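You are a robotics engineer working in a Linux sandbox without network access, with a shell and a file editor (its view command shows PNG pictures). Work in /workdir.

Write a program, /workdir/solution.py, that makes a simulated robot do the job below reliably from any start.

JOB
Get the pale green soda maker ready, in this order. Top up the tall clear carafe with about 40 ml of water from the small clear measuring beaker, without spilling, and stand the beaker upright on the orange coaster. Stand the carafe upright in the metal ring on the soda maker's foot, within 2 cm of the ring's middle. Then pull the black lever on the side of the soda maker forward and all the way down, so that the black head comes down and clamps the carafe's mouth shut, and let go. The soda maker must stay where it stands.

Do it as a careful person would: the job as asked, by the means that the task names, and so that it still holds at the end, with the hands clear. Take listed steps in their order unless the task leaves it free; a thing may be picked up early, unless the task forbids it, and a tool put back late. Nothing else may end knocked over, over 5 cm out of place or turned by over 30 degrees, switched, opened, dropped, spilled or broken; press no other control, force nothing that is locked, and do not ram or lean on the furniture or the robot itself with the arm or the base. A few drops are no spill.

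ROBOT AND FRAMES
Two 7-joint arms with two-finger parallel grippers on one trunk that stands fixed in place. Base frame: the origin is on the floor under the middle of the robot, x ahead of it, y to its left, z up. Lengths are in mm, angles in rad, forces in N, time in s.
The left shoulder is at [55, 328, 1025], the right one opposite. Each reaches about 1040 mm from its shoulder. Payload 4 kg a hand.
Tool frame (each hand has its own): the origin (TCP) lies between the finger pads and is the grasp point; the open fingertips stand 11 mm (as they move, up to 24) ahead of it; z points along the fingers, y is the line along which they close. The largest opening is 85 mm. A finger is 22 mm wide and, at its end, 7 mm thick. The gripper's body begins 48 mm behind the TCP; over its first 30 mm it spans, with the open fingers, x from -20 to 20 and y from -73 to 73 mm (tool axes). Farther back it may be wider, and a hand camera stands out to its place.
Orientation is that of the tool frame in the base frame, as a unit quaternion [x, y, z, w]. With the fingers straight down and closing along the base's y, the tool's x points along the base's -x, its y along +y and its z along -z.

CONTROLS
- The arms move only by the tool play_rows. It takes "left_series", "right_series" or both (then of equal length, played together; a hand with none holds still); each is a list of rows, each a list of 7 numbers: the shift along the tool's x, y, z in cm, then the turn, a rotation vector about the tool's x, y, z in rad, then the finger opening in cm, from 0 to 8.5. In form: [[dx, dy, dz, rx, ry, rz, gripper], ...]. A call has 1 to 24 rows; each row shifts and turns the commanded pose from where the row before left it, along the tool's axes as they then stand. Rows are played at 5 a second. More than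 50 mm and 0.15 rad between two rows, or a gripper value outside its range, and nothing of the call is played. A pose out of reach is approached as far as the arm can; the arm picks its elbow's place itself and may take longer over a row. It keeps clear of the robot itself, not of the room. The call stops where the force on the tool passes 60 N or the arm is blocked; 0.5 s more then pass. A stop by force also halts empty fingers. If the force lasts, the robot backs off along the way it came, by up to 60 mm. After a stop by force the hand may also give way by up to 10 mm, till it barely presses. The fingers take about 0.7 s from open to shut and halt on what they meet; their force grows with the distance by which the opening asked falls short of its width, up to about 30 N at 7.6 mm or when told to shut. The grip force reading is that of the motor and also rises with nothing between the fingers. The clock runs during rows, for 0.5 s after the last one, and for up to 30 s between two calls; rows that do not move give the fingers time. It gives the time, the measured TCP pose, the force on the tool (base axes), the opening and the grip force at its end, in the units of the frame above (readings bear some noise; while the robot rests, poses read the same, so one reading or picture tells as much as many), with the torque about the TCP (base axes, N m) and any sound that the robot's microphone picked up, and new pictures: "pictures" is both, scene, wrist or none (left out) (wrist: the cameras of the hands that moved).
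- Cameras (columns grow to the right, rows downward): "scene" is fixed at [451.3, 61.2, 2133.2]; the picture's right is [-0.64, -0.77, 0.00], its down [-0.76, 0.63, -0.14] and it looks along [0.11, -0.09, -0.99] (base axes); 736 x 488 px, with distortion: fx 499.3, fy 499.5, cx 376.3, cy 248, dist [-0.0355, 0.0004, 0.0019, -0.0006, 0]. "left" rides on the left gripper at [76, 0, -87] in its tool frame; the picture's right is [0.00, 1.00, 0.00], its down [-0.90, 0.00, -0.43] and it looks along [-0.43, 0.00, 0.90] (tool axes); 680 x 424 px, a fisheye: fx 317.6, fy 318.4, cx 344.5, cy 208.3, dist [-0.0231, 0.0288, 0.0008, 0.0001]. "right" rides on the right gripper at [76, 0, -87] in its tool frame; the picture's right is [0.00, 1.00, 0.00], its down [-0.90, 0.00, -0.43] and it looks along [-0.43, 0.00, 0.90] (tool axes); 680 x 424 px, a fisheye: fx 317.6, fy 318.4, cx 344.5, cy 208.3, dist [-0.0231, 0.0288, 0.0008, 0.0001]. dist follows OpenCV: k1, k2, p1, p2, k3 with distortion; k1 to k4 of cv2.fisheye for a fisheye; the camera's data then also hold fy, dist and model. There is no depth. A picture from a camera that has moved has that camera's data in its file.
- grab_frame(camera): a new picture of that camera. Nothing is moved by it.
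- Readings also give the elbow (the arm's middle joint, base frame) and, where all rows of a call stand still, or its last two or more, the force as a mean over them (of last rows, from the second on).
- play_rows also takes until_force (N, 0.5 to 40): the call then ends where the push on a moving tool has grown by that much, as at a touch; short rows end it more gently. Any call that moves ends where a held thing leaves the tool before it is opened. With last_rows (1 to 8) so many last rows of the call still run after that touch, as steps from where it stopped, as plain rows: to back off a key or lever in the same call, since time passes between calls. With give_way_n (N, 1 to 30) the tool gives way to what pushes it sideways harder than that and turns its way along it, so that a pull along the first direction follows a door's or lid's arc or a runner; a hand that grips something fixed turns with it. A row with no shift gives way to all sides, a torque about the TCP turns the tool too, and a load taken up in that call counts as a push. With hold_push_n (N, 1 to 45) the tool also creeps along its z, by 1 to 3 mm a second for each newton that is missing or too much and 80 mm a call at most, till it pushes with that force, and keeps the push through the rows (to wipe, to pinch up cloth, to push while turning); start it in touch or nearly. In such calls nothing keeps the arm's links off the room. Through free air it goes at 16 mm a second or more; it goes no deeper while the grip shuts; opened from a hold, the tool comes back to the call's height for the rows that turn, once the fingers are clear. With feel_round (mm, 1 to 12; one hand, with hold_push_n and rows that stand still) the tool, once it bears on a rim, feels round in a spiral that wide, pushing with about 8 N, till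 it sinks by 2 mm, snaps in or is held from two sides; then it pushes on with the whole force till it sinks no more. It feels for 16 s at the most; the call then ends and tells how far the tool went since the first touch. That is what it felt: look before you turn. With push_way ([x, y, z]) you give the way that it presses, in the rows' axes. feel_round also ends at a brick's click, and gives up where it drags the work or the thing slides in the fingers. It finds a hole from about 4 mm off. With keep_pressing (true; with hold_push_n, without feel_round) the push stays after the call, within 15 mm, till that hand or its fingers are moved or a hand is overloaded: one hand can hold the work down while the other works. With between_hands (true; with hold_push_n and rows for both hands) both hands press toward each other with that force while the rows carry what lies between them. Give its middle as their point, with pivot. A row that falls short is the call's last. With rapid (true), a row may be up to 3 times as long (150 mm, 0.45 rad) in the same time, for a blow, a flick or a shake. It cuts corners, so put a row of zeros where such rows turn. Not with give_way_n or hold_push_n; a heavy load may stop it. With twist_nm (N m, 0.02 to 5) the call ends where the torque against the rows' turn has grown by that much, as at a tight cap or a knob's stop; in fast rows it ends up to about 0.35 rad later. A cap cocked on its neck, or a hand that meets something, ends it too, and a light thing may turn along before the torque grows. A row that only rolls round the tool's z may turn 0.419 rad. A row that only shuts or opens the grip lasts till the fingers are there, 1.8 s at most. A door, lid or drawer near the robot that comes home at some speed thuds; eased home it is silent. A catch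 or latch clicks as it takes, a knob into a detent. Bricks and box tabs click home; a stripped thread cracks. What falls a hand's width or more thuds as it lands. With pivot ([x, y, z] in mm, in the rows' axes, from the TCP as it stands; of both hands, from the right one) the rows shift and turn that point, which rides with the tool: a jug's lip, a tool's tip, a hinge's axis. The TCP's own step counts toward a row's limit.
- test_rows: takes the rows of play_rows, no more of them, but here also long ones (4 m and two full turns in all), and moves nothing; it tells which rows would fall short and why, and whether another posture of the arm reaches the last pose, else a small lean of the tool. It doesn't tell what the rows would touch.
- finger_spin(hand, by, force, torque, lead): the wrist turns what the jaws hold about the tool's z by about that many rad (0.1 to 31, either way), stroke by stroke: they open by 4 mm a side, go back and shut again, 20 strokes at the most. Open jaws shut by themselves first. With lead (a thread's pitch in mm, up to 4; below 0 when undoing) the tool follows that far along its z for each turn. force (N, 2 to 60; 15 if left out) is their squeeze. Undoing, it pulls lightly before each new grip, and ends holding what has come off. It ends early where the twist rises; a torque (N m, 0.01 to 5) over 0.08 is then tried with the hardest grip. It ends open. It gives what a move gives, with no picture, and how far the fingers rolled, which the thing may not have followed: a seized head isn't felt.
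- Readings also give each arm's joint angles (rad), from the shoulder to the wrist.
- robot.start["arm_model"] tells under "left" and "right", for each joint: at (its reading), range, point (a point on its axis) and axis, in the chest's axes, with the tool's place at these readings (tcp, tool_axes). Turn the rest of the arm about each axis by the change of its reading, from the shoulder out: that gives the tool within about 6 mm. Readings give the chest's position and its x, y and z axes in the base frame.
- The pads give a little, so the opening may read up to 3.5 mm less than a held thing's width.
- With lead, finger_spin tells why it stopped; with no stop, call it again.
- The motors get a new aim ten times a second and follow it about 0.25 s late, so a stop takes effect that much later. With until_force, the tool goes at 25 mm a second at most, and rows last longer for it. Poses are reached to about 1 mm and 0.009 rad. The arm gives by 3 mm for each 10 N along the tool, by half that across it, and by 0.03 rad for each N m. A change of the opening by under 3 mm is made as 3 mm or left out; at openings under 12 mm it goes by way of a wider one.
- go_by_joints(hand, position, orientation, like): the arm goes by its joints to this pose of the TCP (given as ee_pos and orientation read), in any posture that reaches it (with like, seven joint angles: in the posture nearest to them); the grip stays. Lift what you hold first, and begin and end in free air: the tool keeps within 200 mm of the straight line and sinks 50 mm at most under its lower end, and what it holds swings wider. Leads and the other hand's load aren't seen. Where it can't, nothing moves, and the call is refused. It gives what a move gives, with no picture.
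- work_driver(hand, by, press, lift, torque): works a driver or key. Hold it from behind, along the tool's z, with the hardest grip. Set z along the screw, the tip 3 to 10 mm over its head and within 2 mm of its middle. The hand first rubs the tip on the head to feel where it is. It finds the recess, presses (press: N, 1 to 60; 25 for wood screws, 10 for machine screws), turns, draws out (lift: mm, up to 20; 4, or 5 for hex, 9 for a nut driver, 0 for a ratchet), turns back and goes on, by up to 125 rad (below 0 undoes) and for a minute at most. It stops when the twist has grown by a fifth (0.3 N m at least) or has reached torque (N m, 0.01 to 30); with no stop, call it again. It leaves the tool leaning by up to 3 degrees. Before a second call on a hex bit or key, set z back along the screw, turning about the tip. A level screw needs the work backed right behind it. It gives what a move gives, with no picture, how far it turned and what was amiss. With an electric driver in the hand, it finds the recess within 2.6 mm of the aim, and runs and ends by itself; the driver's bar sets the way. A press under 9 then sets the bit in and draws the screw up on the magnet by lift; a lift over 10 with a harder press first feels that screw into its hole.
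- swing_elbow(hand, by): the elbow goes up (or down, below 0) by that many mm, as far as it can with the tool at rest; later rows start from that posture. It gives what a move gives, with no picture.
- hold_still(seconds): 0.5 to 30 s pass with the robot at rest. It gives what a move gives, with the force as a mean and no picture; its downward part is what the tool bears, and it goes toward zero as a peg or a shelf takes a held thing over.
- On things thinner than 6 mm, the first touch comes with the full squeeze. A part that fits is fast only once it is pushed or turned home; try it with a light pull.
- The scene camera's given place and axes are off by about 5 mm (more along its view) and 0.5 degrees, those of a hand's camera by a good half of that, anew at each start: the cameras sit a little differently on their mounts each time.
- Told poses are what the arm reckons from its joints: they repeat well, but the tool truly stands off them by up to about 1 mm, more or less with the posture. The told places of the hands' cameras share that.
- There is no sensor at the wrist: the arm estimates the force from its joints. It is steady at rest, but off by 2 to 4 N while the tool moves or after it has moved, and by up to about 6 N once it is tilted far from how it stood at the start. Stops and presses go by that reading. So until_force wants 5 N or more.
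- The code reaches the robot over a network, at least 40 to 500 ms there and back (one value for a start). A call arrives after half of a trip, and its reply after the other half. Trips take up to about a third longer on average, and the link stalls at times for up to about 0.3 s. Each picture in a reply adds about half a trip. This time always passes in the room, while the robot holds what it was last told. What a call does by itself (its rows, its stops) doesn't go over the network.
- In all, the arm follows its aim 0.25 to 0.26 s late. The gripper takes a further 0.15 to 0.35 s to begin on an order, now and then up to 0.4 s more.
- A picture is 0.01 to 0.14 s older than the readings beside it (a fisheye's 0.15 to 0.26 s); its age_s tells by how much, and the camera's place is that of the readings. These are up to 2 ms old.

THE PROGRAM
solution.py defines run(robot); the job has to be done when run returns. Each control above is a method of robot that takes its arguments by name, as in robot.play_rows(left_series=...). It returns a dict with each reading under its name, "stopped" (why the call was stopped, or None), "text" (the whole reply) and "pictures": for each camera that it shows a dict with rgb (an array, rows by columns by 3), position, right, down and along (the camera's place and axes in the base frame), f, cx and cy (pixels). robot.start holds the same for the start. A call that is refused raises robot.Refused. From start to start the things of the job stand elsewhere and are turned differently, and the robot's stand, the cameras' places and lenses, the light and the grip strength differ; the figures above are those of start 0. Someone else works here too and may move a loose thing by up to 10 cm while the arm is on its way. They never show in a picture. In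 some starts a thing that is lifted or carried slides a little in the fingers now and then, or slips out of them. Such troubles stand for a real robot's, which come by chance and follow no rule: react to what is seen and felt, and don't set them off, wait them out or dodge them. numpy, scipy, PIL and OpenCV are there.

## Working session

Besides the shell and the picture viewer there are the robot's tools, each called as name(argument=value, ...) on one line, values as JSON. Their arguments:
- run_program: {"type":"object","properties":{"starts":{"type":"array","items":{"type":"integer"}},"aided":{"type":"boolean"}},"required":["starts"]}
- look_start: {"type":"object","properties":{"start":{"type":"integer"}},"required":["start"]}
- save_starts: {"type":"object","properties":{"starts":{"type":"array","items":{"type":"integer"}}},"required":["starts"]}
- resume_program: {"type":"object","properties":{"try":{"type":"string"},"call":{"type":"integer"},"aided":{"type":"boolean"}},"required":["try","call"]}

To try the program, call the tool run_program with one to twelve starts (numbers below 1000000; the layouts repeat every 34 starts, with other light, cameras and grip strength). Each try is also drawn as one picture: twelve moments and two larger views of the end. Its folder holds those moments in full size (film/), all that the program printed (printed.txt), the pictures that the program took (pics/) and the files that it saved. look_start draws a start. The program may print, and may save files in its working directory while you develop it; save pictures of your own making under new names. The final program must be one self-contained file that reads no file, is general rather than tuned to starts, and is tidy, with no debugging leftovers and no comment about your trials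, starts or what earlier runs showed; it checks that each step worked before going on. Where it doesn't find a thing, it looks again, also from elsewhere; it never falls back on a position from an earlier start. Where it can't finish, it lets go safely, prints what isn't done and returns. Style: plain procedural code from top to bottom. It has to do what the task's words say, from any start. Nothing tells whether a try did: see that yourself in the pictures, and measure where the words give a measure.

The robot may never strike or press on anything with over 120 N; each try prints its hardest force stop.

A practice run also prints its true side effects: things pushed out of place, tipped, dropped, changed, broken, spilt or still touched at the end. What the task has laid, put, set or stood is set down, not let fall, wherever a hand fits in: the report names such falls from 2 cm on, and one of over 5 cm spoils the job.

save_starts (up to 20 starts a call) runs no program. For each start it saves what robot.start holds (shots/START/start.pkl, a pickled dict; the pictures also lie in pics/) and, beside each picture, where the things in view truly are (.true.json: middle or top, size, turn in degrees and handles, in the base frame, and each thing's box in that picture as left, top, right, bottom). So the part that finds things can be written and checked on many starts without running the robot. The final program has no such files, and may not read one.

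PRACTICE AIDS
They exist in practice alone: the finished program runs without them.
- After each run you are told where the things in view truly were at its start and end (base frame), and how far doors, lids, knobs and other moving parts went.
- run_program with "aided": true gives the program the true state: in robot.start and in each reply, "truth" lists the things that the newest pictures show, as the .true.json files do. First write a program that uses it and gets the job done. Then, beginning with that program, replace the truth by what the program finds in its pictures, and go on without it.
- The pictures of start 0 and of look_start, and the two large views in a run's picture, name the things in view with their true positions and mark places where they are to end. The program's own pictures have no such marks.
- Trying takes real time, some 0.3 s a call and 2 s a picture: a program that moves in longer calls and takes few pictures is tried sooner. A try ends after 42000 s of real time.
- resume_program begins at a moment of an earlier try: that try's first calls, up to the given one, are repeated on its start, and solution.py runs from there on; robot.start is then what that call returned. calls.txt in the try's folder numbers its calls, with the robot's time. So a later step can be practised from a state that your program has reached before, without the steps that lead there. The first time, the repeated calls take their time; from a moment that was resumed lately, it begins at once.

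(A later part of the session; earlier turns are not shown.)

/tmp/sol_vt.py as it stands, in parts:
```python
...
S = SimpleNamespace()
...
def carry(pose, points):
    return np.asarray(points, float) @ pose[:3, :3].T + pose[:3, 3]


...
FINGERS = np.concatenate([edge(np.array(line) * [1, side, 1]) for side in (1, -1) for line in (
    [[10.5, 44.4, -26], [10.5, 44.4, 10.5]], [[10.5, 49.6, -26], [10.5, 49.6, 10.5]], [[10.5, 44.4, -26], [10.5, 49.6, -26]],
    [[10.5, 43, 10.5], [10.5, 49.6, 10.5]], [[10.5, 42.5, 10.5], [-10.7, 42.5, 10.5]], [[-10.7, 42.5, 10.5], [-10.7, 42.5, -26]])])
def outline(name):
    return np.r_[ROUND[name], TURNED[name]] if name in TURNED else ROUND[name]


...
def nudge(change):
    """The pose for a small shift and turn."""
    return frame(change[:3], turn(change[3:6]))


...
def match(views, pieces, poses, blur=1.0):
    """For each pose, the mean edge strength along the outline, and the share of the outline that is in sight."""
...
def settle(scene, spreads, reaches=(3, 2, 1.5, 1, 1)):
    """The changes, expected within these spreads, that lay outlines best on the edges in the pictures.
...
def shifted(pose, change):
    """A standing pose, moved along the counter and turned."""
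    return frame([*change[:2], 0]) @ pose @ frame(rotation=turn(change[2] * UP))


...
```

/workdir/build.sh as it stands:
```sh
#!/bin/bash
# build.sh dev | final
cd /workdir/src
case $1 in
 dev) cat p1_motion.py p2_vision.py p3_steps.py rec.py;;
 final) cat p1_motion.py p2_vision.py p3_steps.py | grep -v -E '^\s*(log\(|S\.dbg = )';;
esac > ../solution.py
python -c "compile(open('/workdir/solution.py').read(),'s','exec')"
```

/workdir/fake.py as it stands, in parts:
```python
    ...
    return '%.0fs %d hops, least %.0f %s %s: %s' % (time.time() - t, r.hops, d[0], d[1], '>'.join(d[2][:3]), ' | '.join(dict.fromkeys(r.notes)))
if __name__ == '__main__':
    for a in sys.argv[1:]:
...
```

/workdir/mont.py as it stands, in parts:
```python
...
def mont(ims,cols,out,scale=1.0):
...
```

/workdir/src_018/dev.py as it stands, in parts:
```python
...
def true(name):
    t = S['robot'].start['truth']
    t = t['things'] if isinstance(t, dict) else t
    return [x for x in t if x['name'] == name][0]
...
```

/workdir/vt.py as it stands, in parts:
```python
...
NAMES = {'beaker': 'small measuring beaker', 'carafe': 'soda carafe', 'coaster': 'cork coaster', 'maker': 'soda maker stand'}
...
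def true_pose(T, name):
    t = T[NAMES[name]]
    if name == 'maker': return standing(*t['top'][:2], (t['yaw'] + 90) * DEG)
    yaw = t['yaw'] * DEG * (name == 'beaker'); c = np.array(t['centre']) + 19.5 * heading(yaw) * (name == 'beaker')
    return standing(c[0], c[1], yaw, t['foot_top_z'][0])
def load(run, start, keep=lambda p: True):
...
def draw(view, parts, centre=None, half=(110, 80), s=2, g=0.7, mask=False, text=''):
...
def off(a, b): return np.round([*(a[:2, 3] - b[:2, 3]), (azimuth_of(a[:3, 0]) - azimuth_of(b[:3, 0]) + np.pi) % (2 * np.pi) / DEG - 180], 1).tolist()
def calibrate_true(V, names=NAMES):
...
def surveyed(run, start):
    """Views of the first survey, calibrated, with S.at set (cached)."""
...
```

```bash
cd /workdir && export OMP_NUM_THREADS=1 OPENBLAS_NUM_THREADS=1 && ls shots/8 shots/8/* | head; cat > t_c43.py <<'E'
from vt import *
import json
np.set_printoptions(precision=3,suppress=True,linewidth=160)
def truth(start):
    T={}
    for f in glob.glob('shots/%d/**/*.true.json'%(start%34),recursive=True):
        j=json.load(open(f)); j=j['things'] if isinstance(j,dict) else j
        T.update({t['name']:t for t in j})
    return {n:true_pose(T,n) for n in NAMES if NAMES[n] in T}
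if __name__=='__main__':
  for start in map(int,sys.argv[1:]):
    V=surveyed(18,start); H=[v for v in V if v.camera!='scene']; T=truth(start)
    def report(tag,at):
        print(tag,{k:v for k,v in S.mount.items() if k!='scene'})
        print('    ',{n:off(at[n],T[n])[:2] for n in T},'scores',{n:round(float(match(H,outline(n),at[n])[0]),2) for n in T},'fingers',[round(float(match([v],FINGERS,v.tool)[0]),2) for v in H])
    report('own',S.at)
    for v in H: v.truth=T
    calibrate_true(H,list(T)); report('true',T)
E
python t_c43.py 42 44 35
```

```text
shots/8/start.pkl

shots/8:
pics
start.pkl

shots/8/pics:
000_left.json
000_left.png
000_left.true.json
own {'left': array([ 3.912, -2.205,  3.784,  0.001,  0.006, -0.004]), 'right': array([ 3.029,  3.214, -9.709, -0.004,  0.002, -0.007])}
     {'beaker': [-0.5, -2.3], 'carafe': [-1.2, -1.0], 'coaster': [-3.8, -2.3], 'maker': [-3.8, -1.0]} scores {'beaker': 0.57, 'carafe': 0.81, 'coaster': 1.36, 'maker': 1.0} fingers [1.02, 1.06, 1.0, 1.22, 1.01, 1.07, 1.15]
true {'left': array([ 2.265, -2.742, -1.089,  0.   ,  0.005, -0.005]), 'right': array([ 1.624,  3.178, -8.446,  0.   ,  0.005, -0.005])}
     {'beaker': [0.0, 0.0], 'carafe': [0.0, 0.0], 'coaster': [0.0, 0.0], 'maker': [0.0, 0.0]} scores {'beaker': 0.55, 'carafe': 0.81, 'coaster': 1.33, 'maker': 1.01} fingers [0.5, 0.48, 0.54, 0.62, 0.29, 0.35, 0.2]
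own {'left': array([-2.699,  2.604,  0.133, -0.005,  0.001,  0.005]), 'right': array([ 0.062, -0.061,  0.966, -0.004, -0.001, -0.002])}
     {'beaker': [0.6, 0.2], 'carafe': [0.6, -0.1], 'coaster': [0.6, -0.4], 'maker': [0.2, -0.2]} scores {'beaker': 0.52, 'carafe': 0.73, 'coaster': 1.57, 'maker': 1.13} fingers [0.7, 0.93, 0.95, 1.15, 1.1, 1.21, 1.24]
true {'left': array([-2.18 ,  3.82 ,  0.395, -0.003,  0.001,  0.004]), 'right': array([ 0.057,  0.031,  0.795, -0.004, -0.001, -0.002])}
     {'beaker': [0.0, 0.0], 'carafe': [0.0, 0.0], 'coaster': [0.0, 0.0], 'maker': [0.0, 0.0]} scores {'beaker': 0.53, 'carafe': 0.73, 'coaster': 1.57, 'maker': 1.13} fingers [0.44, 0.61, 0.54, 0.43, 1.06, 1.2, 1.3]
own {'left': array([-0.168,  0.672,  2.186, -0.006,  0.001,  0.001]), 'right': array([-3.899, -2.242,  6.299, -0.008,  0.   , -0.003])}
     {'beaker': [-0.8, 0.6], 'carafe': [-0.3, -0.3], 'coaster': [-0.9, -0.1], 'maker': [-1.0, -0.0]} scores {'beaker': 0.55, 'carafe': 0.79, 'coaster': 1.53, 'maker': 1.11} fingers [0.91, 1.17, 0.78, 1.25, 1.11, 1.2, 1.15]
true {'left': array([ 0.374,  0.984,  2.011, -0.005, -0.   ,  0.   ]), 'right': array([-4.263, -1.157,  6.018, -0.005,  0.002, -0.004])}
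     {'beaker': [0.0, 0.0], 'carafe': [0.0, 0.0], 'coaster': [0.0, 0.0], 'maker': [0.0, 0.0]} scores {'beaker': 0.55, 'carafe': 0.78, 'coaster': 1.53, 'maker': 1.11} fingers [1.06, 1.06, 0.39, 0.98, 0.77, 0.78, 0.93]
```

```bash
cd /workdir && export OMP_NUM_THREADS=1 OPENBLAS_NUM_THREADS=1 && cat > t_c44.py <<'E'
from t_c43 import *
ims=[]
for start in (42,44):
    V=surveyed(18,start); H=[v for v in V if v.camera!='scene']; T=truth(start)
    for v in (H[1],H[5]):
        print({k:v.lens[k] for k in ('f','fy','cx','cy','dist')}, v.rgb.shape)
        for side in (-1,1):
            ims.append(draw(v,[(FINGERS,v.tool)],carry(v.tool,[5,46*side,-6]),(70,60),3.5,g=0.6))
mont(ims,4,'v/a.png')
E
python t_c44.py
```

```text
{'f': 317.6, 'fy': 318.4, 'cx': 344.5, 'cy': 208.3, 'dist': array([-0.023,  0.029,  0.001,  0.   ])} (424, 680, 3)
{'f': 317.6, 'fy': 318.4, 'cx': 344.5, 'cy': 208.3, 'dist': array([-0.023,  0.029,  0.001,  0.   ])} (424, 680, 3)
{'f': 317.6, 'fy': 318.4, 'cx': 344.5, 'cy': 208.3, 'dist': array([-0.023,  0.029,  0.001,  0.   ])} (424, 680, 3)
{'f': 317.6, 'fy': 318.4, 'cx': 344.5, 'cy': 208.3, 'dist': array([-0.023,  0.029,  0.001,  0.   ])} (424, 680, 3)
```

View /workdir/v/a.png

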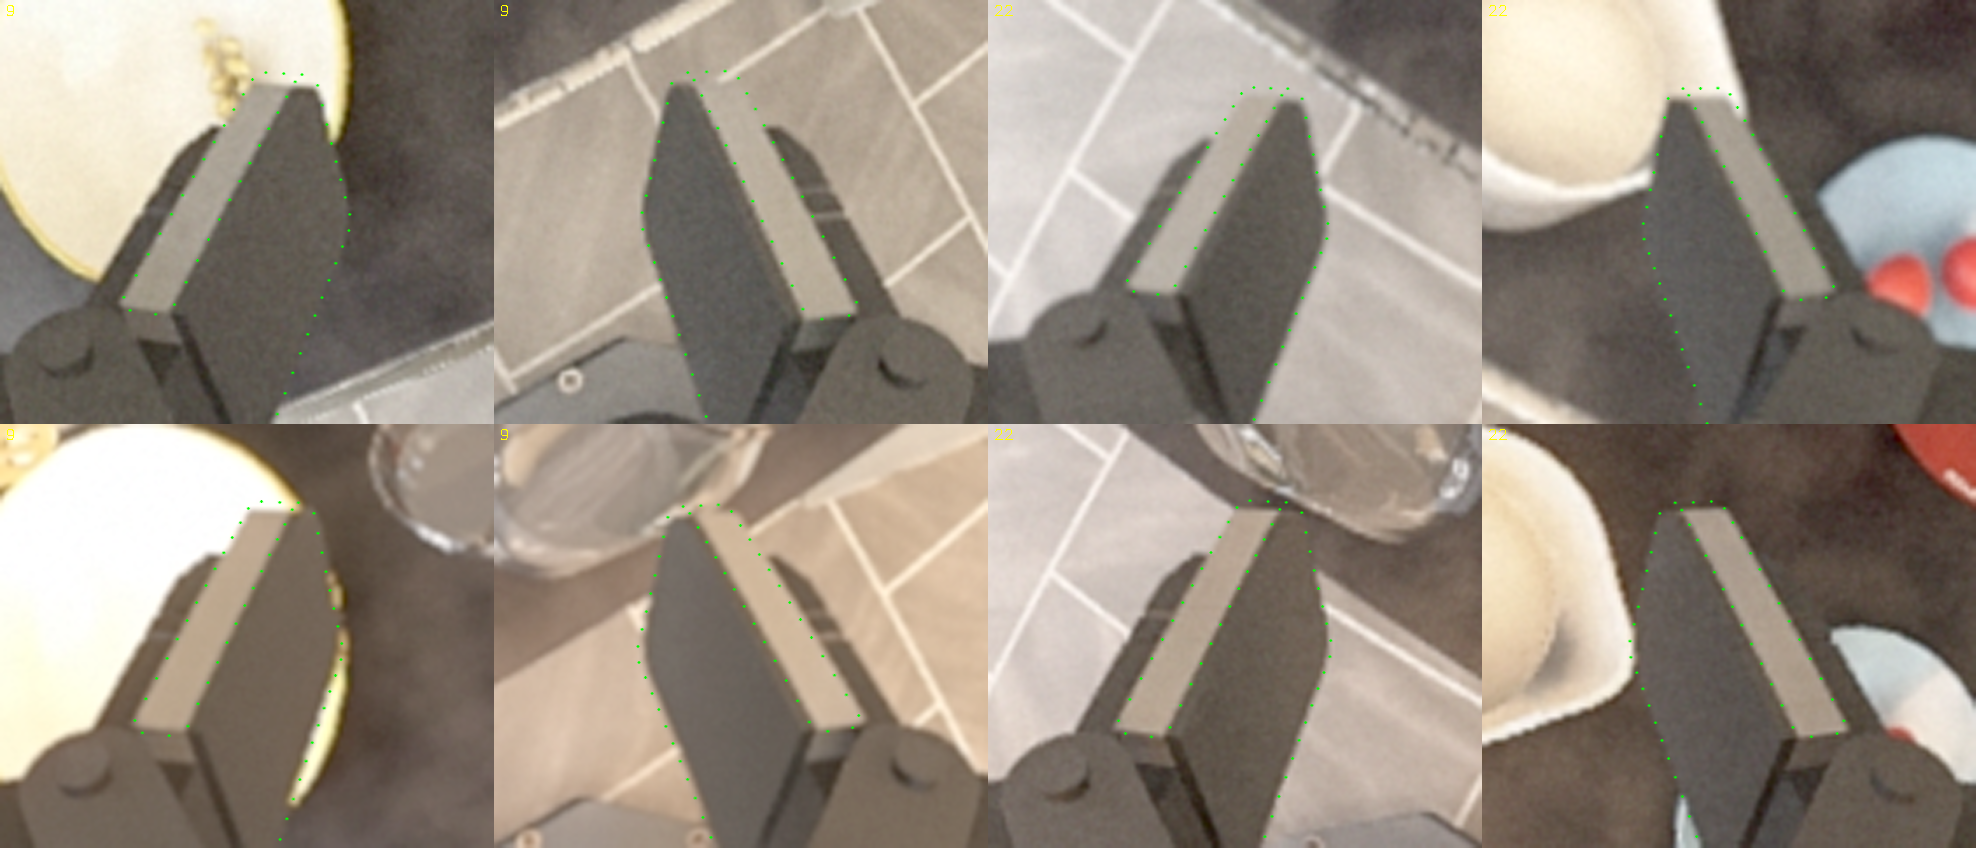

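```bash
cd /workdir && export OMP_NUM_THREADS=1 OPENBLAS_NUM_THREADS=1 && nproc && cat > t_c45.py <<'E'
from t_c43 import *
def cal(H,at,free,lens_spread):
    base=[dict(v.lens) for v in H]; M=dict(S.mount)
    def scene(c):
        for v,b in zip(H,base):
            k=int(v.camera=='right'); v.pose=v.told@nudge(M[v.camera]+c[6*k:6*k+6]); s=1+c[12+k]
            v.lens={**b,'f':b['f']*s,'fy':b['fy']*s}
        return [(v,FINGERS,v.tool) for v in H]+[(v,outline(n),shifted(p,c[14+3*k:])) for v in H for k,(n,p) in enumerate(at.items())]
    c=settle(scene,[3,3,3,.006,.006,.006]*2+[lens_spread]*2+[free,free,.05]*len(at),(4,3,2,1.5,1,1,1)); scene(c)
    new={n:shifted(p,c[14+3*k:]) for k,(n,p) in enumerate(at.items())}
    sc=sum(float(match(H,outline(n),new[n])[0]) for n in at); fs=float(match(H[:4],FINGERS,H[0].tool)[0])*0+np.mean([match([v],FINGERS,v.tool)[0] for v in H])
    for v,b in zip(H,base): v.lens=b
    return c,new,sc,fs
if __name__=='__main__':
  for a in sys.argv[1:]:
    run,start=map(int,a.split('_'))
    V=surveyed(run,start); H=[v for v in V if v.camera!='scene'][:7]; T=truth(start)
    if len(T)<4: print(a,'no truth',list(T)); continue
    print(a,'own      ',[off(S.at[n],T[n])[:2] for n in T])
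    for tag,at,free,ls in (('free f   ',S.at,5,0.01),('true f   ',T,0.01,0.01)):
        c,new,sc,fs=cal(H,at,free,ls)
        print(a,tag,[off(new[n],T[n])[:2] for n in T],'f%',np.round(c[12:14]*100,2),'z',np.round([S.mount['left'][2]+c[2],S.mount['right'][2]+c[8]],1),'score %.2f %.2f'%(sc,fs))
E
(python t_c45.py 18_42 18_44 18_35 18_36 > /tmp/o1.txt & python t_c45.py 18_37 18_40 18_45 18_58 > /tmp/o2.txt; wait); cat /tmp/o1.txt /tmp/o2.txt
```

```text
1
18_42 own       [[-0.5, -2.3], [-1.2, -1.0], [-3.8, -2.3], [-3.8, -1.0]]
18_42 free f    [[-1.0, -2.2], [-1.4, -1.2], [-3.6, -1.8], [-3.5, -1.1]] f% [-0.73  0.02] z [ 4.7 -9.8] score 3.79 1.08
18_42 true f    [[0.0, -0.0], [-0.0, -0.0], [-0.0, 0.0], [-0.0, -0.0]] f% [-1.09 -0.25] z [ 5.1 -9.6] score 3.69 1.08
18_44 own       [[0.6, 0.2], [0.6, -0.1], [0.6, -0.4], [0.2, -0.2]]
18_44 free f    [[0.5, 0.1], [0.5, -0.0], [0.3, -0.6], [-0.1, -0.2]] f% [0.08 0.09] z [0.1 0.9] score 3.94 1.04
18_44 true f    [[0.0, 0.0], [0.0, -0.0], [0.0, -0.0], [-0.0, -0.0]] f% [-0.02 -0.02] z [0.1 1. ] score 3.94 1.04
18_35 own       [[-0.8, 0.6], [-0.3, -0.3], [-0.9, -0.1], [-1.0, -0.0]]
18_35 free f    [[-1.2, 0.8], [-0.5, -0.3], [-1.1, -0.0], [-1.2, -0.1]] f% [-0.33 -0.02] z [2.6 6.3] score 4.00 1.08
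18_35 true f    [[-0.0, 0.0], [0.0, -0.0], [-0.0, 0.0], [-0.0, -0.0]] f% [-0.16  0.12] z [2.5 6.1] score 3.98 1.08
18_36 own       [[0.6, 0.9], [0.2, 0.3], [-0.6, 0.2], [-0.6, 0.4]]
18_36 free f    [[0.7, 1.1], [0.2, 0.3], [-0.3, 0.2], [-0.6, 0.4]] f% [-0.22  0.07] z [0.7 0.4] score 3.91 1.08
18_36 true f    [[0.0, 0.0], [0.0, -0.0], [-0.0, -0.0], [-0.0, -0.0]] f% [-0.24 -0.02] z [0.7 0.5] score 3.89 1.08
18_37 own       [[-0.6, -0.1], [-0.9, 0.0], [-1.4, -0.3], [-1.7, 0.0]]
18_37 free f    [[-0.7, -0.1], [-1.0, -0.1], [-1.5, -0.4], [-1.8, -0.1]] f% [-0.21 -0.05] z [-3.7 -5.4] score 3.95 1.02
18_37 true f    [[0.0, 0.0], [-0.0, -0.0], [-0.0, 0.0], [-0.0, 0.0]] f% [-0.2   0.04] z [-3.7 -5.5] score 3.92 1.03
18_40 own       [[0.0, -0.5], [-1.5, 0.0], [-2.3, -1.0], [-3.2, -0.1]]
18_40 free f    [[0.0, -0.8], [-1.5, -0.2], [-2.3, -1.4], [-3.1, -0.4]] f% [ 0.07 -0.03] z [1.5 6.3] score 3.59 1.06
18_40 true f    [[0.0, -0.0], [-0.0, -0.0], [-0.0, -0.0], [-0.0, 0.0]] f% [-0.   0.1] z [1.6 6.1] score 3.47 1.06
18_45 own       [[-2.2, 0.4], [-1.2, -0.0], [-3.1, 0.1], [-2.7, 0.6]]
18_45 free f    [[-2.7, 0.8], [-1.5, -0.0], [-3.0, 0.4], [-2.8, 0.5]] f% [-0.56 -0.09] z [3.7 7.4] score 3.97 1.03
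18_45 true f    [[-0.0, 0.0], [-0.0, -0.0], [-0.0, 0.0], [-0.0, 0.0]] f% [-0.38  0.02] z [3.5 7.2] score 3.87 1.03
18_58 own       [[2.1, -0.4], [0.5, 0.1], [0.5, -0.2], [0.2, -0.1]]
18_58 free f    [[1.9, -0.5], [0.4, -0.0], [0.1, -0.4], [-0.0, -0.2]] f% [-0.03  0.06] z [3.9 3.8] score 3.67 0.97
18_58 true f    [[0.0, -0.0], [-0.0, -0.0], [-0.0, 0.0], [-0.0, -0.0]] f% [-0.31 -0.17] z [4.2 4.1] score 3.65 0.97
```

save_starts(starts=[42,45,40])

```text
shots/42: start.pkl, pics/000_scene.true.json, pics/000_right.true.json, pics/000_left.true.json
shots/45: start.pkl, pics/000_scene.true.json, pics/000_right.true.json, pics/000_left.true.json
shots/40: start.pkl, pics/000_scene.true.json, pics/000_right.true.json, pics/000_left.true.json
```

```bash
cd /workdir && export OMP_NUM_THREADS=1 OPENBLAS_NUM_THREADS=1 && python - <<'E'
import json,pickle,numpy as np
for s in (8,42,11,45,6,40):
    j=json.load(open(f'shots/{s}/pics/000_scene.true.json')); j=j['things'] if isinstance(j,dict) else j
    st=pickle.load(open(f'shots/{s}/start.pkl','rb'))
    print(s,st['chest position'],st['chest axes'],st['left_ee_pos'],{k:st['pictures']['left'][k] for k in('f','cx','cy')})
    for t in j:
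        if t['name'] in('small measuring beaker','soda carafe','cork coaster','soda maker stand'): print('   ',t['name'],t.get('centre'),t.get('top'),t.get('foot_top_z'),t['yaw'])
E
```

```text
8 [-0.0, 0.1, 1024.7] [[1.0, 0.0, 0.0], [0.0, 1.0, 0.0], [0.0, 0.0, 1.0]] [373.1, 335.7, 1129.1] {'f': 317.6, 'cx': 344.5, 'cy': 208.3}
    small measuring beaker [612.0, 217.0, 945.0] None [910.0, 980.0] -170.0
    soda carafe [624.0, 51.0, 1007.0] None [910.0, 1104.0] 143.0
    cork coaster [830.0, 161.0, 913.0] None [910.0, 916.0] -76.0
    soda maker stand None [805.0, -10.0, 926.0] None -90.0
42 [-0.2, 0.0, 1025.0] [[1.0, 0.0, 0.0], [0.0, 1.0, 0.0], [0.0, 0.0, 1.0]] [373.3, 335.5, 1129.4] {'f': 317.6, 'cx': 344.5, 'cy': 208.3}
    small measuring beaker [612.0, 217.0, 945.0] None [910.0, 980.0] -170.0
    soda carafe [624.0, 51.0, 1007.0] None [910.0, 1104.0] 143.0
    cork coaster [830.0, 161.0, 913.0] None [910.0, 916.0] -76.0
    soda maker stand None [805.0, -10.0, 926.0] None -90.0
11 [0.0, -0.1, 1024.9] [[1.0, 0.0, 0.0], [0.0, 1.0, 0.0], [0.0, 0.0, 1.0]] [373.2, 335.6, 1129.6] {'f': 317.6, 'cx': 344.5, 'cy': 208.3}
    small measuring beaker [590.0, 220.0, 945.0] None [910.0, 980.0] 180.0
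    soda carafe [565.0, 115.0, 1007.0] None [910.0, 1104.0] -165.0
    cork coaster [857.0, 120.0, 913.0] None [910.0, 916.0] -2.0
    soda maker stand None [755.0, -10.0, 926.0] None -90.0
45 [0.0, -0.1, 1024.9] [[1.0, 0.0, 0.0], [0.0, 1.0, 0.0], [0.0, 0.0, 1.0]] [373.7, 334.5, 1129.3] {'f': 317.6, 'cx': 344.5, 'cy': 208.3}
    small measuring beaker [590.0, 220.0, 945.0] None [910.0, 980.0] 180.0
    soda carafe [565.0, 115.0, 1007.0] None [910.0, 1104.0] -165.0
    cork coaster [857.0, 120.0, 913.0] None [910.0, 916.0] -2.0
    soda maker stand None [755.0, -10.0, 926.0] None -90.0
6 [0.0, -0.1, 1024.8] [[1.0, 0.0, 0.0], [0.0, 1.0, 0.0], [0.0, 0.0, 1.0]] [374.1, 335.0, 1129.5] {'f': 317.6, 'cx': 344.5, 'cy': 208.3}
    small measuring beaker [580.0, 79.0, 945.0] None [910.0, 980.0] -60.0
    soda carafe [468.0, 15.0, 1007.0] None [910.0, 1104.0] 1.0
    cork coaster [794.0, 81.0, 913.0] None [910.0, 916.0] 110.0
    soda maker stand None [705.0, -110.0, 926.0] None -90.0
40 [-0.0, 0.1, 1024.8] [[1.0, 0.0, 0.0], [0.0, 1.0, 0.0], [0.0, 0.0, 1.0]] [373.0, 335.6, 1129.8] {'f': 317.6, 'cx': 344.5, 'cy': 208.3}
    small measuring beaker [580.0, 79.0, 945.0] None [910.0, 980.0] -60.0
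    soda carafe [468.0, 15.0, 1007.0] None [910.0, 1104.0] 1.0
    cork coaster [794.0, 81.0, 913.0] None [910.0, 916.0] 110.0
    soda maker stand None [705.0, -110.0, 926.0] None -90.0
```

```bash
cd /workdir && export OMP_NUM_THREADS=1 OPENBLAS_NUM_THREADS=1 && cat > t_c46.py <<'E'
from t_c43 import *
def cal(H,at,free,arm):
    M=dict(S.mount)
    def scene(c):
        out=[]
        for v in H:
            k=int(v.camera=='right'); v.pose=v.told@nudge(M[v.camera]+c[6*k:6*k+6]); w=np.linalg.inv(nudge(np.r_[c[12+3*k:15+3*k],0,0,0]))
            out+=[(v,FINGERS,v.tool)]+[(v,outline(n),w@shifted(p,c[18+3*j:])) for j,(n,p) in enumerate(at.items())]
        return out
    c=settle(scene,[3,3,3,.006,.006,.006]*2+list(arm)*2+[free,free,.05]*len(at),(4,3,2,1.5,1,1,1)); parts=scene(c)
    new={n:shifted(p,c[18+3*k:]) for k,(n,p) in enumerate(at.items())}
    sc=np.mean([match([v],p,pose)[0] for v,p,pose in parts if p is not FINGERS])*4; fs=np.mean([match([v],FINGERS,v.tool)[0] for v in H])
    return c,new,sc,fs
if __name__=='__main__':
  for a in sys.argv[1:]:
    run,start=map(int,a.split('_'))
    V=surveyed(run,start); H=[v for v in V if v.camera!='scene'][:7]; T=truth(start)
    if len(T)<4: print(a,'no truth',list(T)); continue
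    for tag,at,free,ls in (('own   ',S.at,5,[.01]*3),('free z',S.at,5,[.01,.01,3]),('true  ',T,0.01,[3,3,3])):
        c,new,sc,fs=cal(H,at,free,ls)
        print(a,tag,[off(new[n],T[n])[:2] for n in T],'arm',np.round(c[12:18],1),'score %.2f %.2f'%(sc,fs),flush=True)
E
time python t_c46.py 18_42 18_44 18_35 18_36 18_37 18_40 18_45 18_58
```

```text
18_42 own    [[-0.8, -2.6], [-1.2, -1.1], [-4.1, -2.4], [-3.8, -1.0]] arm [ 0. -0.  0. -0.  0. -0.] score 3.72 1.08
18_42 free z [[-0.8, -2.5], [-1.3, -1.3], [-4.1, -2.2], [-3.8, -0.9]] arm [ 0.   0.   1.5 -0.  -0.  -0.9] score 3.73 1.08
18_42 true   [[0.0, -0.0], [0.0, 0.0], [-0.0, -0.0], [-0.0, 0.0]] arm [ 1.   1.6  2.5  0.5  0.8 -0.2] score 3.63 1.08
18_44 own    [[0.5, 0.2], [0.5, -0.1], [0.4, -0.5], [-0.1, -0.3]] arm [-0.  0. -0.  0. -0. -0.] score 3.94 1.04
18_44 free z [[0.5, 0.0], [0.6, 0.0], [0.4, -0.6], [-0.0, -0.2]] arm [-0.   0.  -1.2  0.  -0.  -0.5] score 3.94 1.04
18_44 true   [[-0.0, 0.0], [0.0, -0.0], [-0.0, -0.0], [-0.0, 0.0]] arm [-1.2  0.  -1.2  0.4 -0.  -0.4] score 3.96 1.04
18_35 own    [[-1.0, 0.6], [-0.4, -0.3], [-1.3, -0.2], [-1.3, -0.0]] arm [ 0. -0. -0. -0.  0. -0.] score 4.00 1.08
18_35 free z [[-0.9, 0.5], [-0.4, -0.4], [-1.2, -0.1], [-1.3, 0.1]] arm [ 0.  -0.  -0.1 -0.   0.  -1.3] score 4.00 1.08
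18_35 true   [[-0.0, 0.0], [0.0, -0.0], [-0.0, -0.0], [-0.0, 0.0]] arm [ 0.8 -0.7 -0.6 -0.1  1.1 -1.4] score 3.99 1.09
18_36 own    [[0.7, 1.0], [0.2, 0.3], [-0.4, 0.1], [-0.6, 0.4]] arm [-0.  0. -0.  0. -0. -0.] score 3.92 1.08
18_36 free z [[0.8, 0.8], [0.3, 0.3], [-0.4, 0.1], [-0.6, 0.5]] arm [-0.   0.  -0.7  0.  -0.  -1.2] score 3.92 1.08
18_36 true   [[0.0, 0.0], [0.0, -0.0], [-0.0, -0.0], [-0.0, 0.0]] arm [-0.8 -0.4 -0.9  0.  -0.5 -0.9] score 3.91 1.08
18_37 own    [[-0.7, -0.1], [-1.0, -0.1], [-1.6, -0.5], [-1.9, -0.1]] arm [ 0. -0. -0. -0.  0. -0.] score 3.93 1.02
18_37 free z [[-0.8, -0.2], [-1.0, 0.1], [-1.7, -0.4], [-1.9, 0.1]] arm [ 0.  -0.  -1.3 -0.   0.  -1.4] score 3.94 1.03
18_37 true   [[0.0, -0.0], [0.0, 0.0], [-0.0, -0.0], [-0.0, 0.0]] arm [ 0.9 -0.  -1.1  0.7  0.1 -1.3] score 3.92 1.03
18_40 own    [[0.0, -0.8], [-1.5, -0.2], [-2.3, -1.4], [-3.1, -0.4]] arm [ 0.  0. -0. -0. -0. -0.] score 3.58 1.06
18_40 free z [[-0.0, -1.0], [-1.5, -0.2], [-2.5, -1.5], [-3.1, -0.2]] arm [-0.  -0.  -2.   0.   0.  -1.9] score 3.61 1.07
18_40 true   [[0.0, -0.0], [0.0, 0.0], [-0.0, -0.0], [-0.0, 0.0]] arm [ 0.6  0.5 -2.   1.4  0.2 -1.3] score 3.53 1.07
18_45 own    [[-2.4, 0.4], [-1.3, -0.0], [-3.4, 0.2], [-2.9, 0.6]] arm [ 0. -0. -0. -0.  0. -0.] score 3.91 1.03
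18_45 free z [[-2.3, 0.3], [-1.3, -0.1], [-3.4, 0.2], [-2.8, 0.8]] arm [ 0.  -0.  -0.7 -0.   0.  -1. ] score 3.91 1.03
18_45 true   [[-0.0, -0.0], [0.0, -0.0], [-0.0, -0.0], [-0.0, 0.0]] arm [ 1.6 -0.2 -1.1  0.2  0.3 -0.8] score 3.88 1.04
18_58 own    [[1.9, -0.5], [0.3, -0.0], [0.1, -0.4], [-0.0, -0.2]] arm [-0.  0. -0.  0. -0. -0.] score 3.65 0.97
18_58 free z [[2.0, -0.6], [0.4, -0.1], [0.0, -0.4], [-0.0, -0.2]] arm [-0.   0.  -0.4  0.  -0.  -1.2] score 3.66 0.98
18_58 true   [[0.0, -0.0], [-0.0, -0.0], [-0.0, 0.0], [-0.0, 0.0]] arm [-1.   0.6 -0.1  0.1 -0.3 -0.6] score 3.63 0.98
real	1m6.591s
user	1m6.024s
sys	0m0.254s
```

```bash
cd /workdir && grep -n -B12 -A8 'slipped' runs/018_start44/log.txt | cut -c1-200; echo; grep -n -B8 -A3 'slipped' runs/018_start42/log.txt | cut -c1-200; echo; grep -n -B8 -A3 'slipped' runs/018_start37/log.txt | cut -c1-200
```

```text
164-139 t312.5 carafe_to_ring>take>travel>hop  l [526.5, 42.0, 1181.6] q[0.6, 0.0, -0.1, 2.2, -0.8, -0.6, 0.6] F[2.8, -3.1, -0.1] gap 70.0
165-140 t315.1 carafe_to_ring>take>travel>hop  l [501.7, 58.8, 1145.7] q[1.0, 0.2, -0.0, 2.3, -1.2, -1.1, 0.6] F[1.0, -1.0, -1.6] gap 70.0
166-141 t316.4 carafe_to_ring>take>set_fingers>play  l [501.9, 58.8, 1145.8] q[1.0, 0.2, -0.0, 2.3, -1.2, -1.1, 0.6] F[1.0, -0.9, -1.4] gap 84.8
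167-143 t-1.0 carafe_to_ring>take>check_things>look left
168-144 t-1.0 carafe_to_ring>take>check_things>look right
169-   ## check maker [755, -10, 910] score 1.03   
170-   ## check coaster [838, 125, 910] score 1.30   
171-   ## check carafe* [543, 55, 910] score 0.77   
172-145 t319.2 carafe_to_ring>take>slide>play  l [500.6, 58.7, 1137.7] q[1.0, 0.2, -0.0, 2.3, -1.1, -1.1, 0.6] F[0.2, -1.2, -1.2] gap 84.8
173-146 t322.5 carafe_to_ring>take>slide>play  l [542.7, 55.4, 1086.1] q[1.0, 0.4, 0.0, 2.3, -1.0, -1.1, 0.4] F[-0.4, -0.6, 0.6] gap 84.8
174-147 t324.8 carafe_to_ring>take>set_fingers>play  l [542.6, 55.1, 1086.6] q[1.0, 0.4, 0.0, 2.3, -1.0, -1.1, 0.4] F[-0.5, 0.2, 0.1] gap 56.0
175-148 t326.2 carafe_to_ring>take>slide>play  l [543.1, 54.6, 1116.0] q[1.0, 0.3, 0.0, 2.2, -1.0, -1.1, 0.5] F[1.2, -1.9, -0.4] gap 57.2
176:   ## TROUBLE the carafe slipped out of the fingers
177-150 t328.8 back_off>slide>play  l [542.9, 55.5, 1149.5] q[1.0, 0.2, 0.0, 2.2, -1.1, -1.0, 0.6] F[1.7, -1.3, -2.4] gap 0.0
178-   STOP stopped in row 3 (left hand): the held thing left the tool; the commanded pose is now the measured one
179-151 t330.9 back_off>set_fingers>play  l [543.0, 55.8, 1149.9] q[1.0, 0.2, 0.0, 2.2, -1.1, -1.0, 0.6] F[1.7, -1.2, -2.4] gap 84.8
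180-152 t334.4 survey>hop>hop  l [429.6, -47.2, 1222.4] q[0.7, -0.1, -0.2, 2.2, -0.2, -0.3, -0.2] F[3.7, -3.9, 0.9] gap 84.8
181-153 t337.7 survey>hop>hop  l [399.6, 141.3, 1224.2] q[0.4, -0.5, -0.3, 2.2, 0.7, 0.4, -0.9] F[-0.4, -2.3, -1.7] gap 84.8
182-155 t-1.0 survey>look left
183-156 t344.6 survey>hop  l [504.1, 207.4, 1224.6] q[0.1, -0.2, 0.1, 1.7, -0.4, 0.9, 0.6] F[-0.6, -3.1, -0.6] gap 84.8
184-158 t-1.0 survey>look left

208-180 t390.3 carafe_to_ring>take>slide>play  l [584.8, 64.2, 1138.3] q[0.6, 0.2, -0.0, 2.3, -0.3, -0.8, 0.2] F[-1.8, -0.7, 2.9] gap 85.0
209-181 t393.7 carafe_to_ring>take>slide>play  l [624.6, 50.7, 1086.5] q[0.6, 0.4, -0.0, 2.2, -0.3, -1.0, 0.1] F[-2.2, 0.4, 2.2] gap 85.0
210-182 t395.9 carafe_to_ring>take>set_fingers>play  l [624.3, 50.4, 1086.5] q[0.6, 0.4, -0.0, 2.2, -0.3, -0.9, 0.1] F[-3.0, 0.0, 2.1] gap 55.4
211-183 t397.5 carafe_to_ring>take>slide>play  l [624.0, 50.8, 1111.8] q[0.6, 0.4, -0.0, 2.2, -0.3, -0.9, 0.2] F[-1.0, 0.5, -3.6] gap 55.4
212-185 t-1.0 carafe_to_ring>take>look left
213-   ## held carafe [625, 48, 930] score 0.62  slip [-4.5, 0.2, 1.6] [-0.0, 0.3, -0.7] 
214-186 t401.1 carafe_to_ring>bring>slide>play  l [624.7, 50.2, 1137.8] q[0.6, 0.3, 0.0, 2.2, -0.3, -0.8, 0.2] F[-1.7, -0.3, 2.2] gap 15.6
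215-   STOP stopped in row 2 (left hand): the held thing left the tool; the commanded pose is now the measured one
216:   ## TROUBLE the carafe slipped out of the fingers
217-187 t403.5 back_off>slide>play  l [624.8, 49.8, 1248.2] q[0.6, 0.1, 0.1, 2.0, -0.5, -0.4, 0.4] F[-1.0, -0.2, 1.8] gap 0.0
218-188 t405.6 back_off>set_fingers>play  l [624.7, 50.4, 1247.6] q[0.6, 0.1, 0.1, 2.0, -0.5, -0.4, 0.4] F[-1.4, -0.1, 1.5] gap 85.0
219-189 t409.4 survey>hop>hop  l [428.0, -49.0, 1145.3] q[0.8, -0.0, -0.1, 2.0, 0.3, 0.3, -0.5] F[-1.3, -0.1, 1.0] gap 85.0

126-112 t248.5 beaker_to_coaster>take_beaker>take>slide>play  l [618.5, 57.3, 1033.2] q[0.7, 0.3, 0.2, 1.8, 0.6, 0.3, -0.8] F[-0.9, 0.8, -1.1] gap 69.8
127-113 t252.4 beaker_to_coaster>take_beaker>take>slide>play  l [647.5, 49.7, 959.1] q[0.8, 0.5, 0.4, 1.8, 0.6, 0.0, -0.9] F[-1.1, 0.9, -1.6] gap 69.8
128-114 t254.5 beaker_to_coaster>take_beaker>take>set_fingers>play  l [648.0, 50.2, 959.8] q[0.8, 0.5, 0.4, 1.8, 0.6, 0.0, -0.9] F[-1.2, 1.1, -1.3] gap 51.5
129-115 t255.9 beaker_to_coaster>take_beaker>take>slide>play  l [647.6, 48.9, 985.3] q[0.7, 0.5, 0.3, 1.8, 0.6, 0.1, -0.8] F[-1.9, -1.3, 0.1] gap 52.6
130-117 t-1.0 beaker_to_coaster>take_beaker>take>look left
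131-   ## held beaker [639, 52, 912] score 0.58  slip [-21.2, -0.2, 13.4] [0.1, -4.0, -0.2] 
132-118 t259.4 beaker_to_coaster>bring>slide>play  l [647.7, 49.2, 1032.3] q[0.6, 0.4, 0.1, 1.7, 0.6, 0.3, -0.8] F[-1.8, 0.5, -1.1] gap 36.7
133-   STOP stopped in row 5 (left hand): the held thing left the tool; the commanded pose is now the measured one
134:   ## TROUBLE the beaker slipped out of the fingers
135-119 t261.6 back_off>slide>play  l [647.2, 49.0, 1142.8] q[0.5, 0.3, -0.1, 1.5, 0.4, 0.6, -0.6] F[-1.1, 1.3, -0.8] gap 0.0
136-120 t263.5 back_off>set_fingers>play  l [647.6, 48.9, 1142.1] q[0.5, 0.3, -0.1, 1.5, 0.4, 0.6, -0.6] F[-1.2, 1.2, -0.6] gap 85.3
137-121 t266.3 survey>hop  l [399.6, 141.8, 1224.3] q[0.3, -0.5, -0.3, 2.2, 0.6, 0.4, -0.9] F[-1.0, 0.5, 0.2] gap 85.3
```

```bash
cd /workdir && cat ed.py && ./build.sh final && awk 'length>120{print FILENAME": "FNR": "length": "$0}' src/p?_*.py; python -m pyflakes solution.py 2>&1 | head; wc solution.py
```

```text
p1,p2,p3='/workdir/src/p1_motion.py','/workdir/src/p2_vision.py','/workdir/src/p3_steps.py'
def sub(f,a,b):
    s=open(f).read(); assert s.count(a)==1,(f,a,s.count(a)); open(f,'w').write(s.replace(a,b))
def fn(f,name,new):
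    """Replaces the top-level function of this name."""
    import re
    s=open(f).read(); m=re.search(r'^def %s\(.*?(?=\n\n\n|\Z)'%name,s,re.S|re.M); assert m,name
    open(f,'w').write(s[:m.start()]+new.strip('\n')+('\n' if m.end()==len(s) else '')+s[m.end():])
src/p1_motion.py: 274: 123:     return np.concatenate([circle(radius, z, int(radius / 2) + 3) + [x, y, 0] for x, y, radius, bottom, top in SOLIDS[name]
src/p1_motion.py: 350: 123:             if all(clearance < tight - 3 + 0.1 * np.linalg.norm(points - there, axis=1).max() for _, there, tight in ends):
src/p2_vision.py: 13: 121:     even = np.stack([np.interp(np.linspace(0, along[-1], int(along[-1] / 3) + 2), along, part) for part in points.T], -1)
src/p2_vision.py: 35: 131:     'beaker': np.r_[edge(arc(24, 70, 40, 320)), edge(arc(26, 70, 40, 320)), sides([(4, 26), (70, 26)]), edge(arc(26, 1), 0, True)],
src/p2_vision.py: 43: 127:     'beaker': np.r_[tube([[-x, 0, z] for x, z in ((27, 60), (48, 60), (56, 56), (59, 48), (59, 28), (52, 19), (27, 17))], 5.5),
src/p2_vision.py: 50: 125:     [[10.5, 44.4, -26], [10.5, 44.4, 10.5]], [[10.5, 49.6, -26], [10.5, 49.6, 10.5]], [[10.5, 44.4, -26], [10.5, 49.6, -26]],
src/p2_vision.py: 51: 131:     [[10.5, 43, 10.5], [10.5, 49.6, 10.5]], [[10.5, 42.5, 10.5], [-10.7, 42.5, 10.5]], [[-10.7, 42.5, 10.5], [-10.7, 42.5, -26]])])
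src/p2_vision.py: 104: 121:               box_points(-20, 20, half - 8, half + 31, -60, -13 - half ** 2 / 140), box_points(-22, 22, 0, 72, -90, -56)]
src/p2_vision.py: 194: 127:         edges = np.concatenate([edge_along(view.edges, middle[:, None] + reach * offsets[:, None] * way[:, None], way[:, None])
src/p2_vision.py: 259: 132:     scores = np.reshape([match(views, pieces[::2], hand @ part @ S.in_hand, 1.5)[0] for part in np.split(slips, 5)], grid.shape[:3])
src/p2_vision.py: 306: 125:     behind = {name: sample(np.float32(covered(view, solid_parts(name, pose))), pixels) > 0.01 for name, pose in S.at.items()}
src/p2_vision.py: 335: 128:             air[..., level] |= sample(depth, (behind - MAP_CORNER[:2])[..., ::-1] * 4 / MAP_CELL) > np.linalg.norm(out, axis=-1)
src/p3_steps.py: 69: 123:     """Lifts what is held straight up toward the height of the goal pose, as far as there is room, and carries it there."""
src/p3_steps.py: 84: 124:         ways.append([frame(-heading(azimuth * DEG) * lead) @ raised(down, height), raised(down, 26), down, stood_off(down)])
src/p3_steps.py: 110: 128:     yaws = np.array([180, 0, 155, -25]) * DEG if name == 'beaker' else azimuth_of(held_pose()[:3, 0]) + np.array([0, 0.4, -0.4])
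src/p3_steps.py: 171: 121:     return [pouring(in_hand, style, READY_TILT, 40)] + [pouring(in_hand, style, tilt * DEG) for tilt in (30, 45, 60, 80)]
src/p3_steps.py: 311: 121:     """Lets go of the carafe in the ring, and shifts it while its mouth is off the middle of the closely fitting head."""
src/p3_steps.py: 319: 129:             play('left', [frame(share * shift + height * UP) @ grip for share, height in ((0, 3), (0.8, 3), (0.8, 1), (0.8, 0))])
python3.13: No module named pyflakes
 1256  7530 57973 solution.py
```

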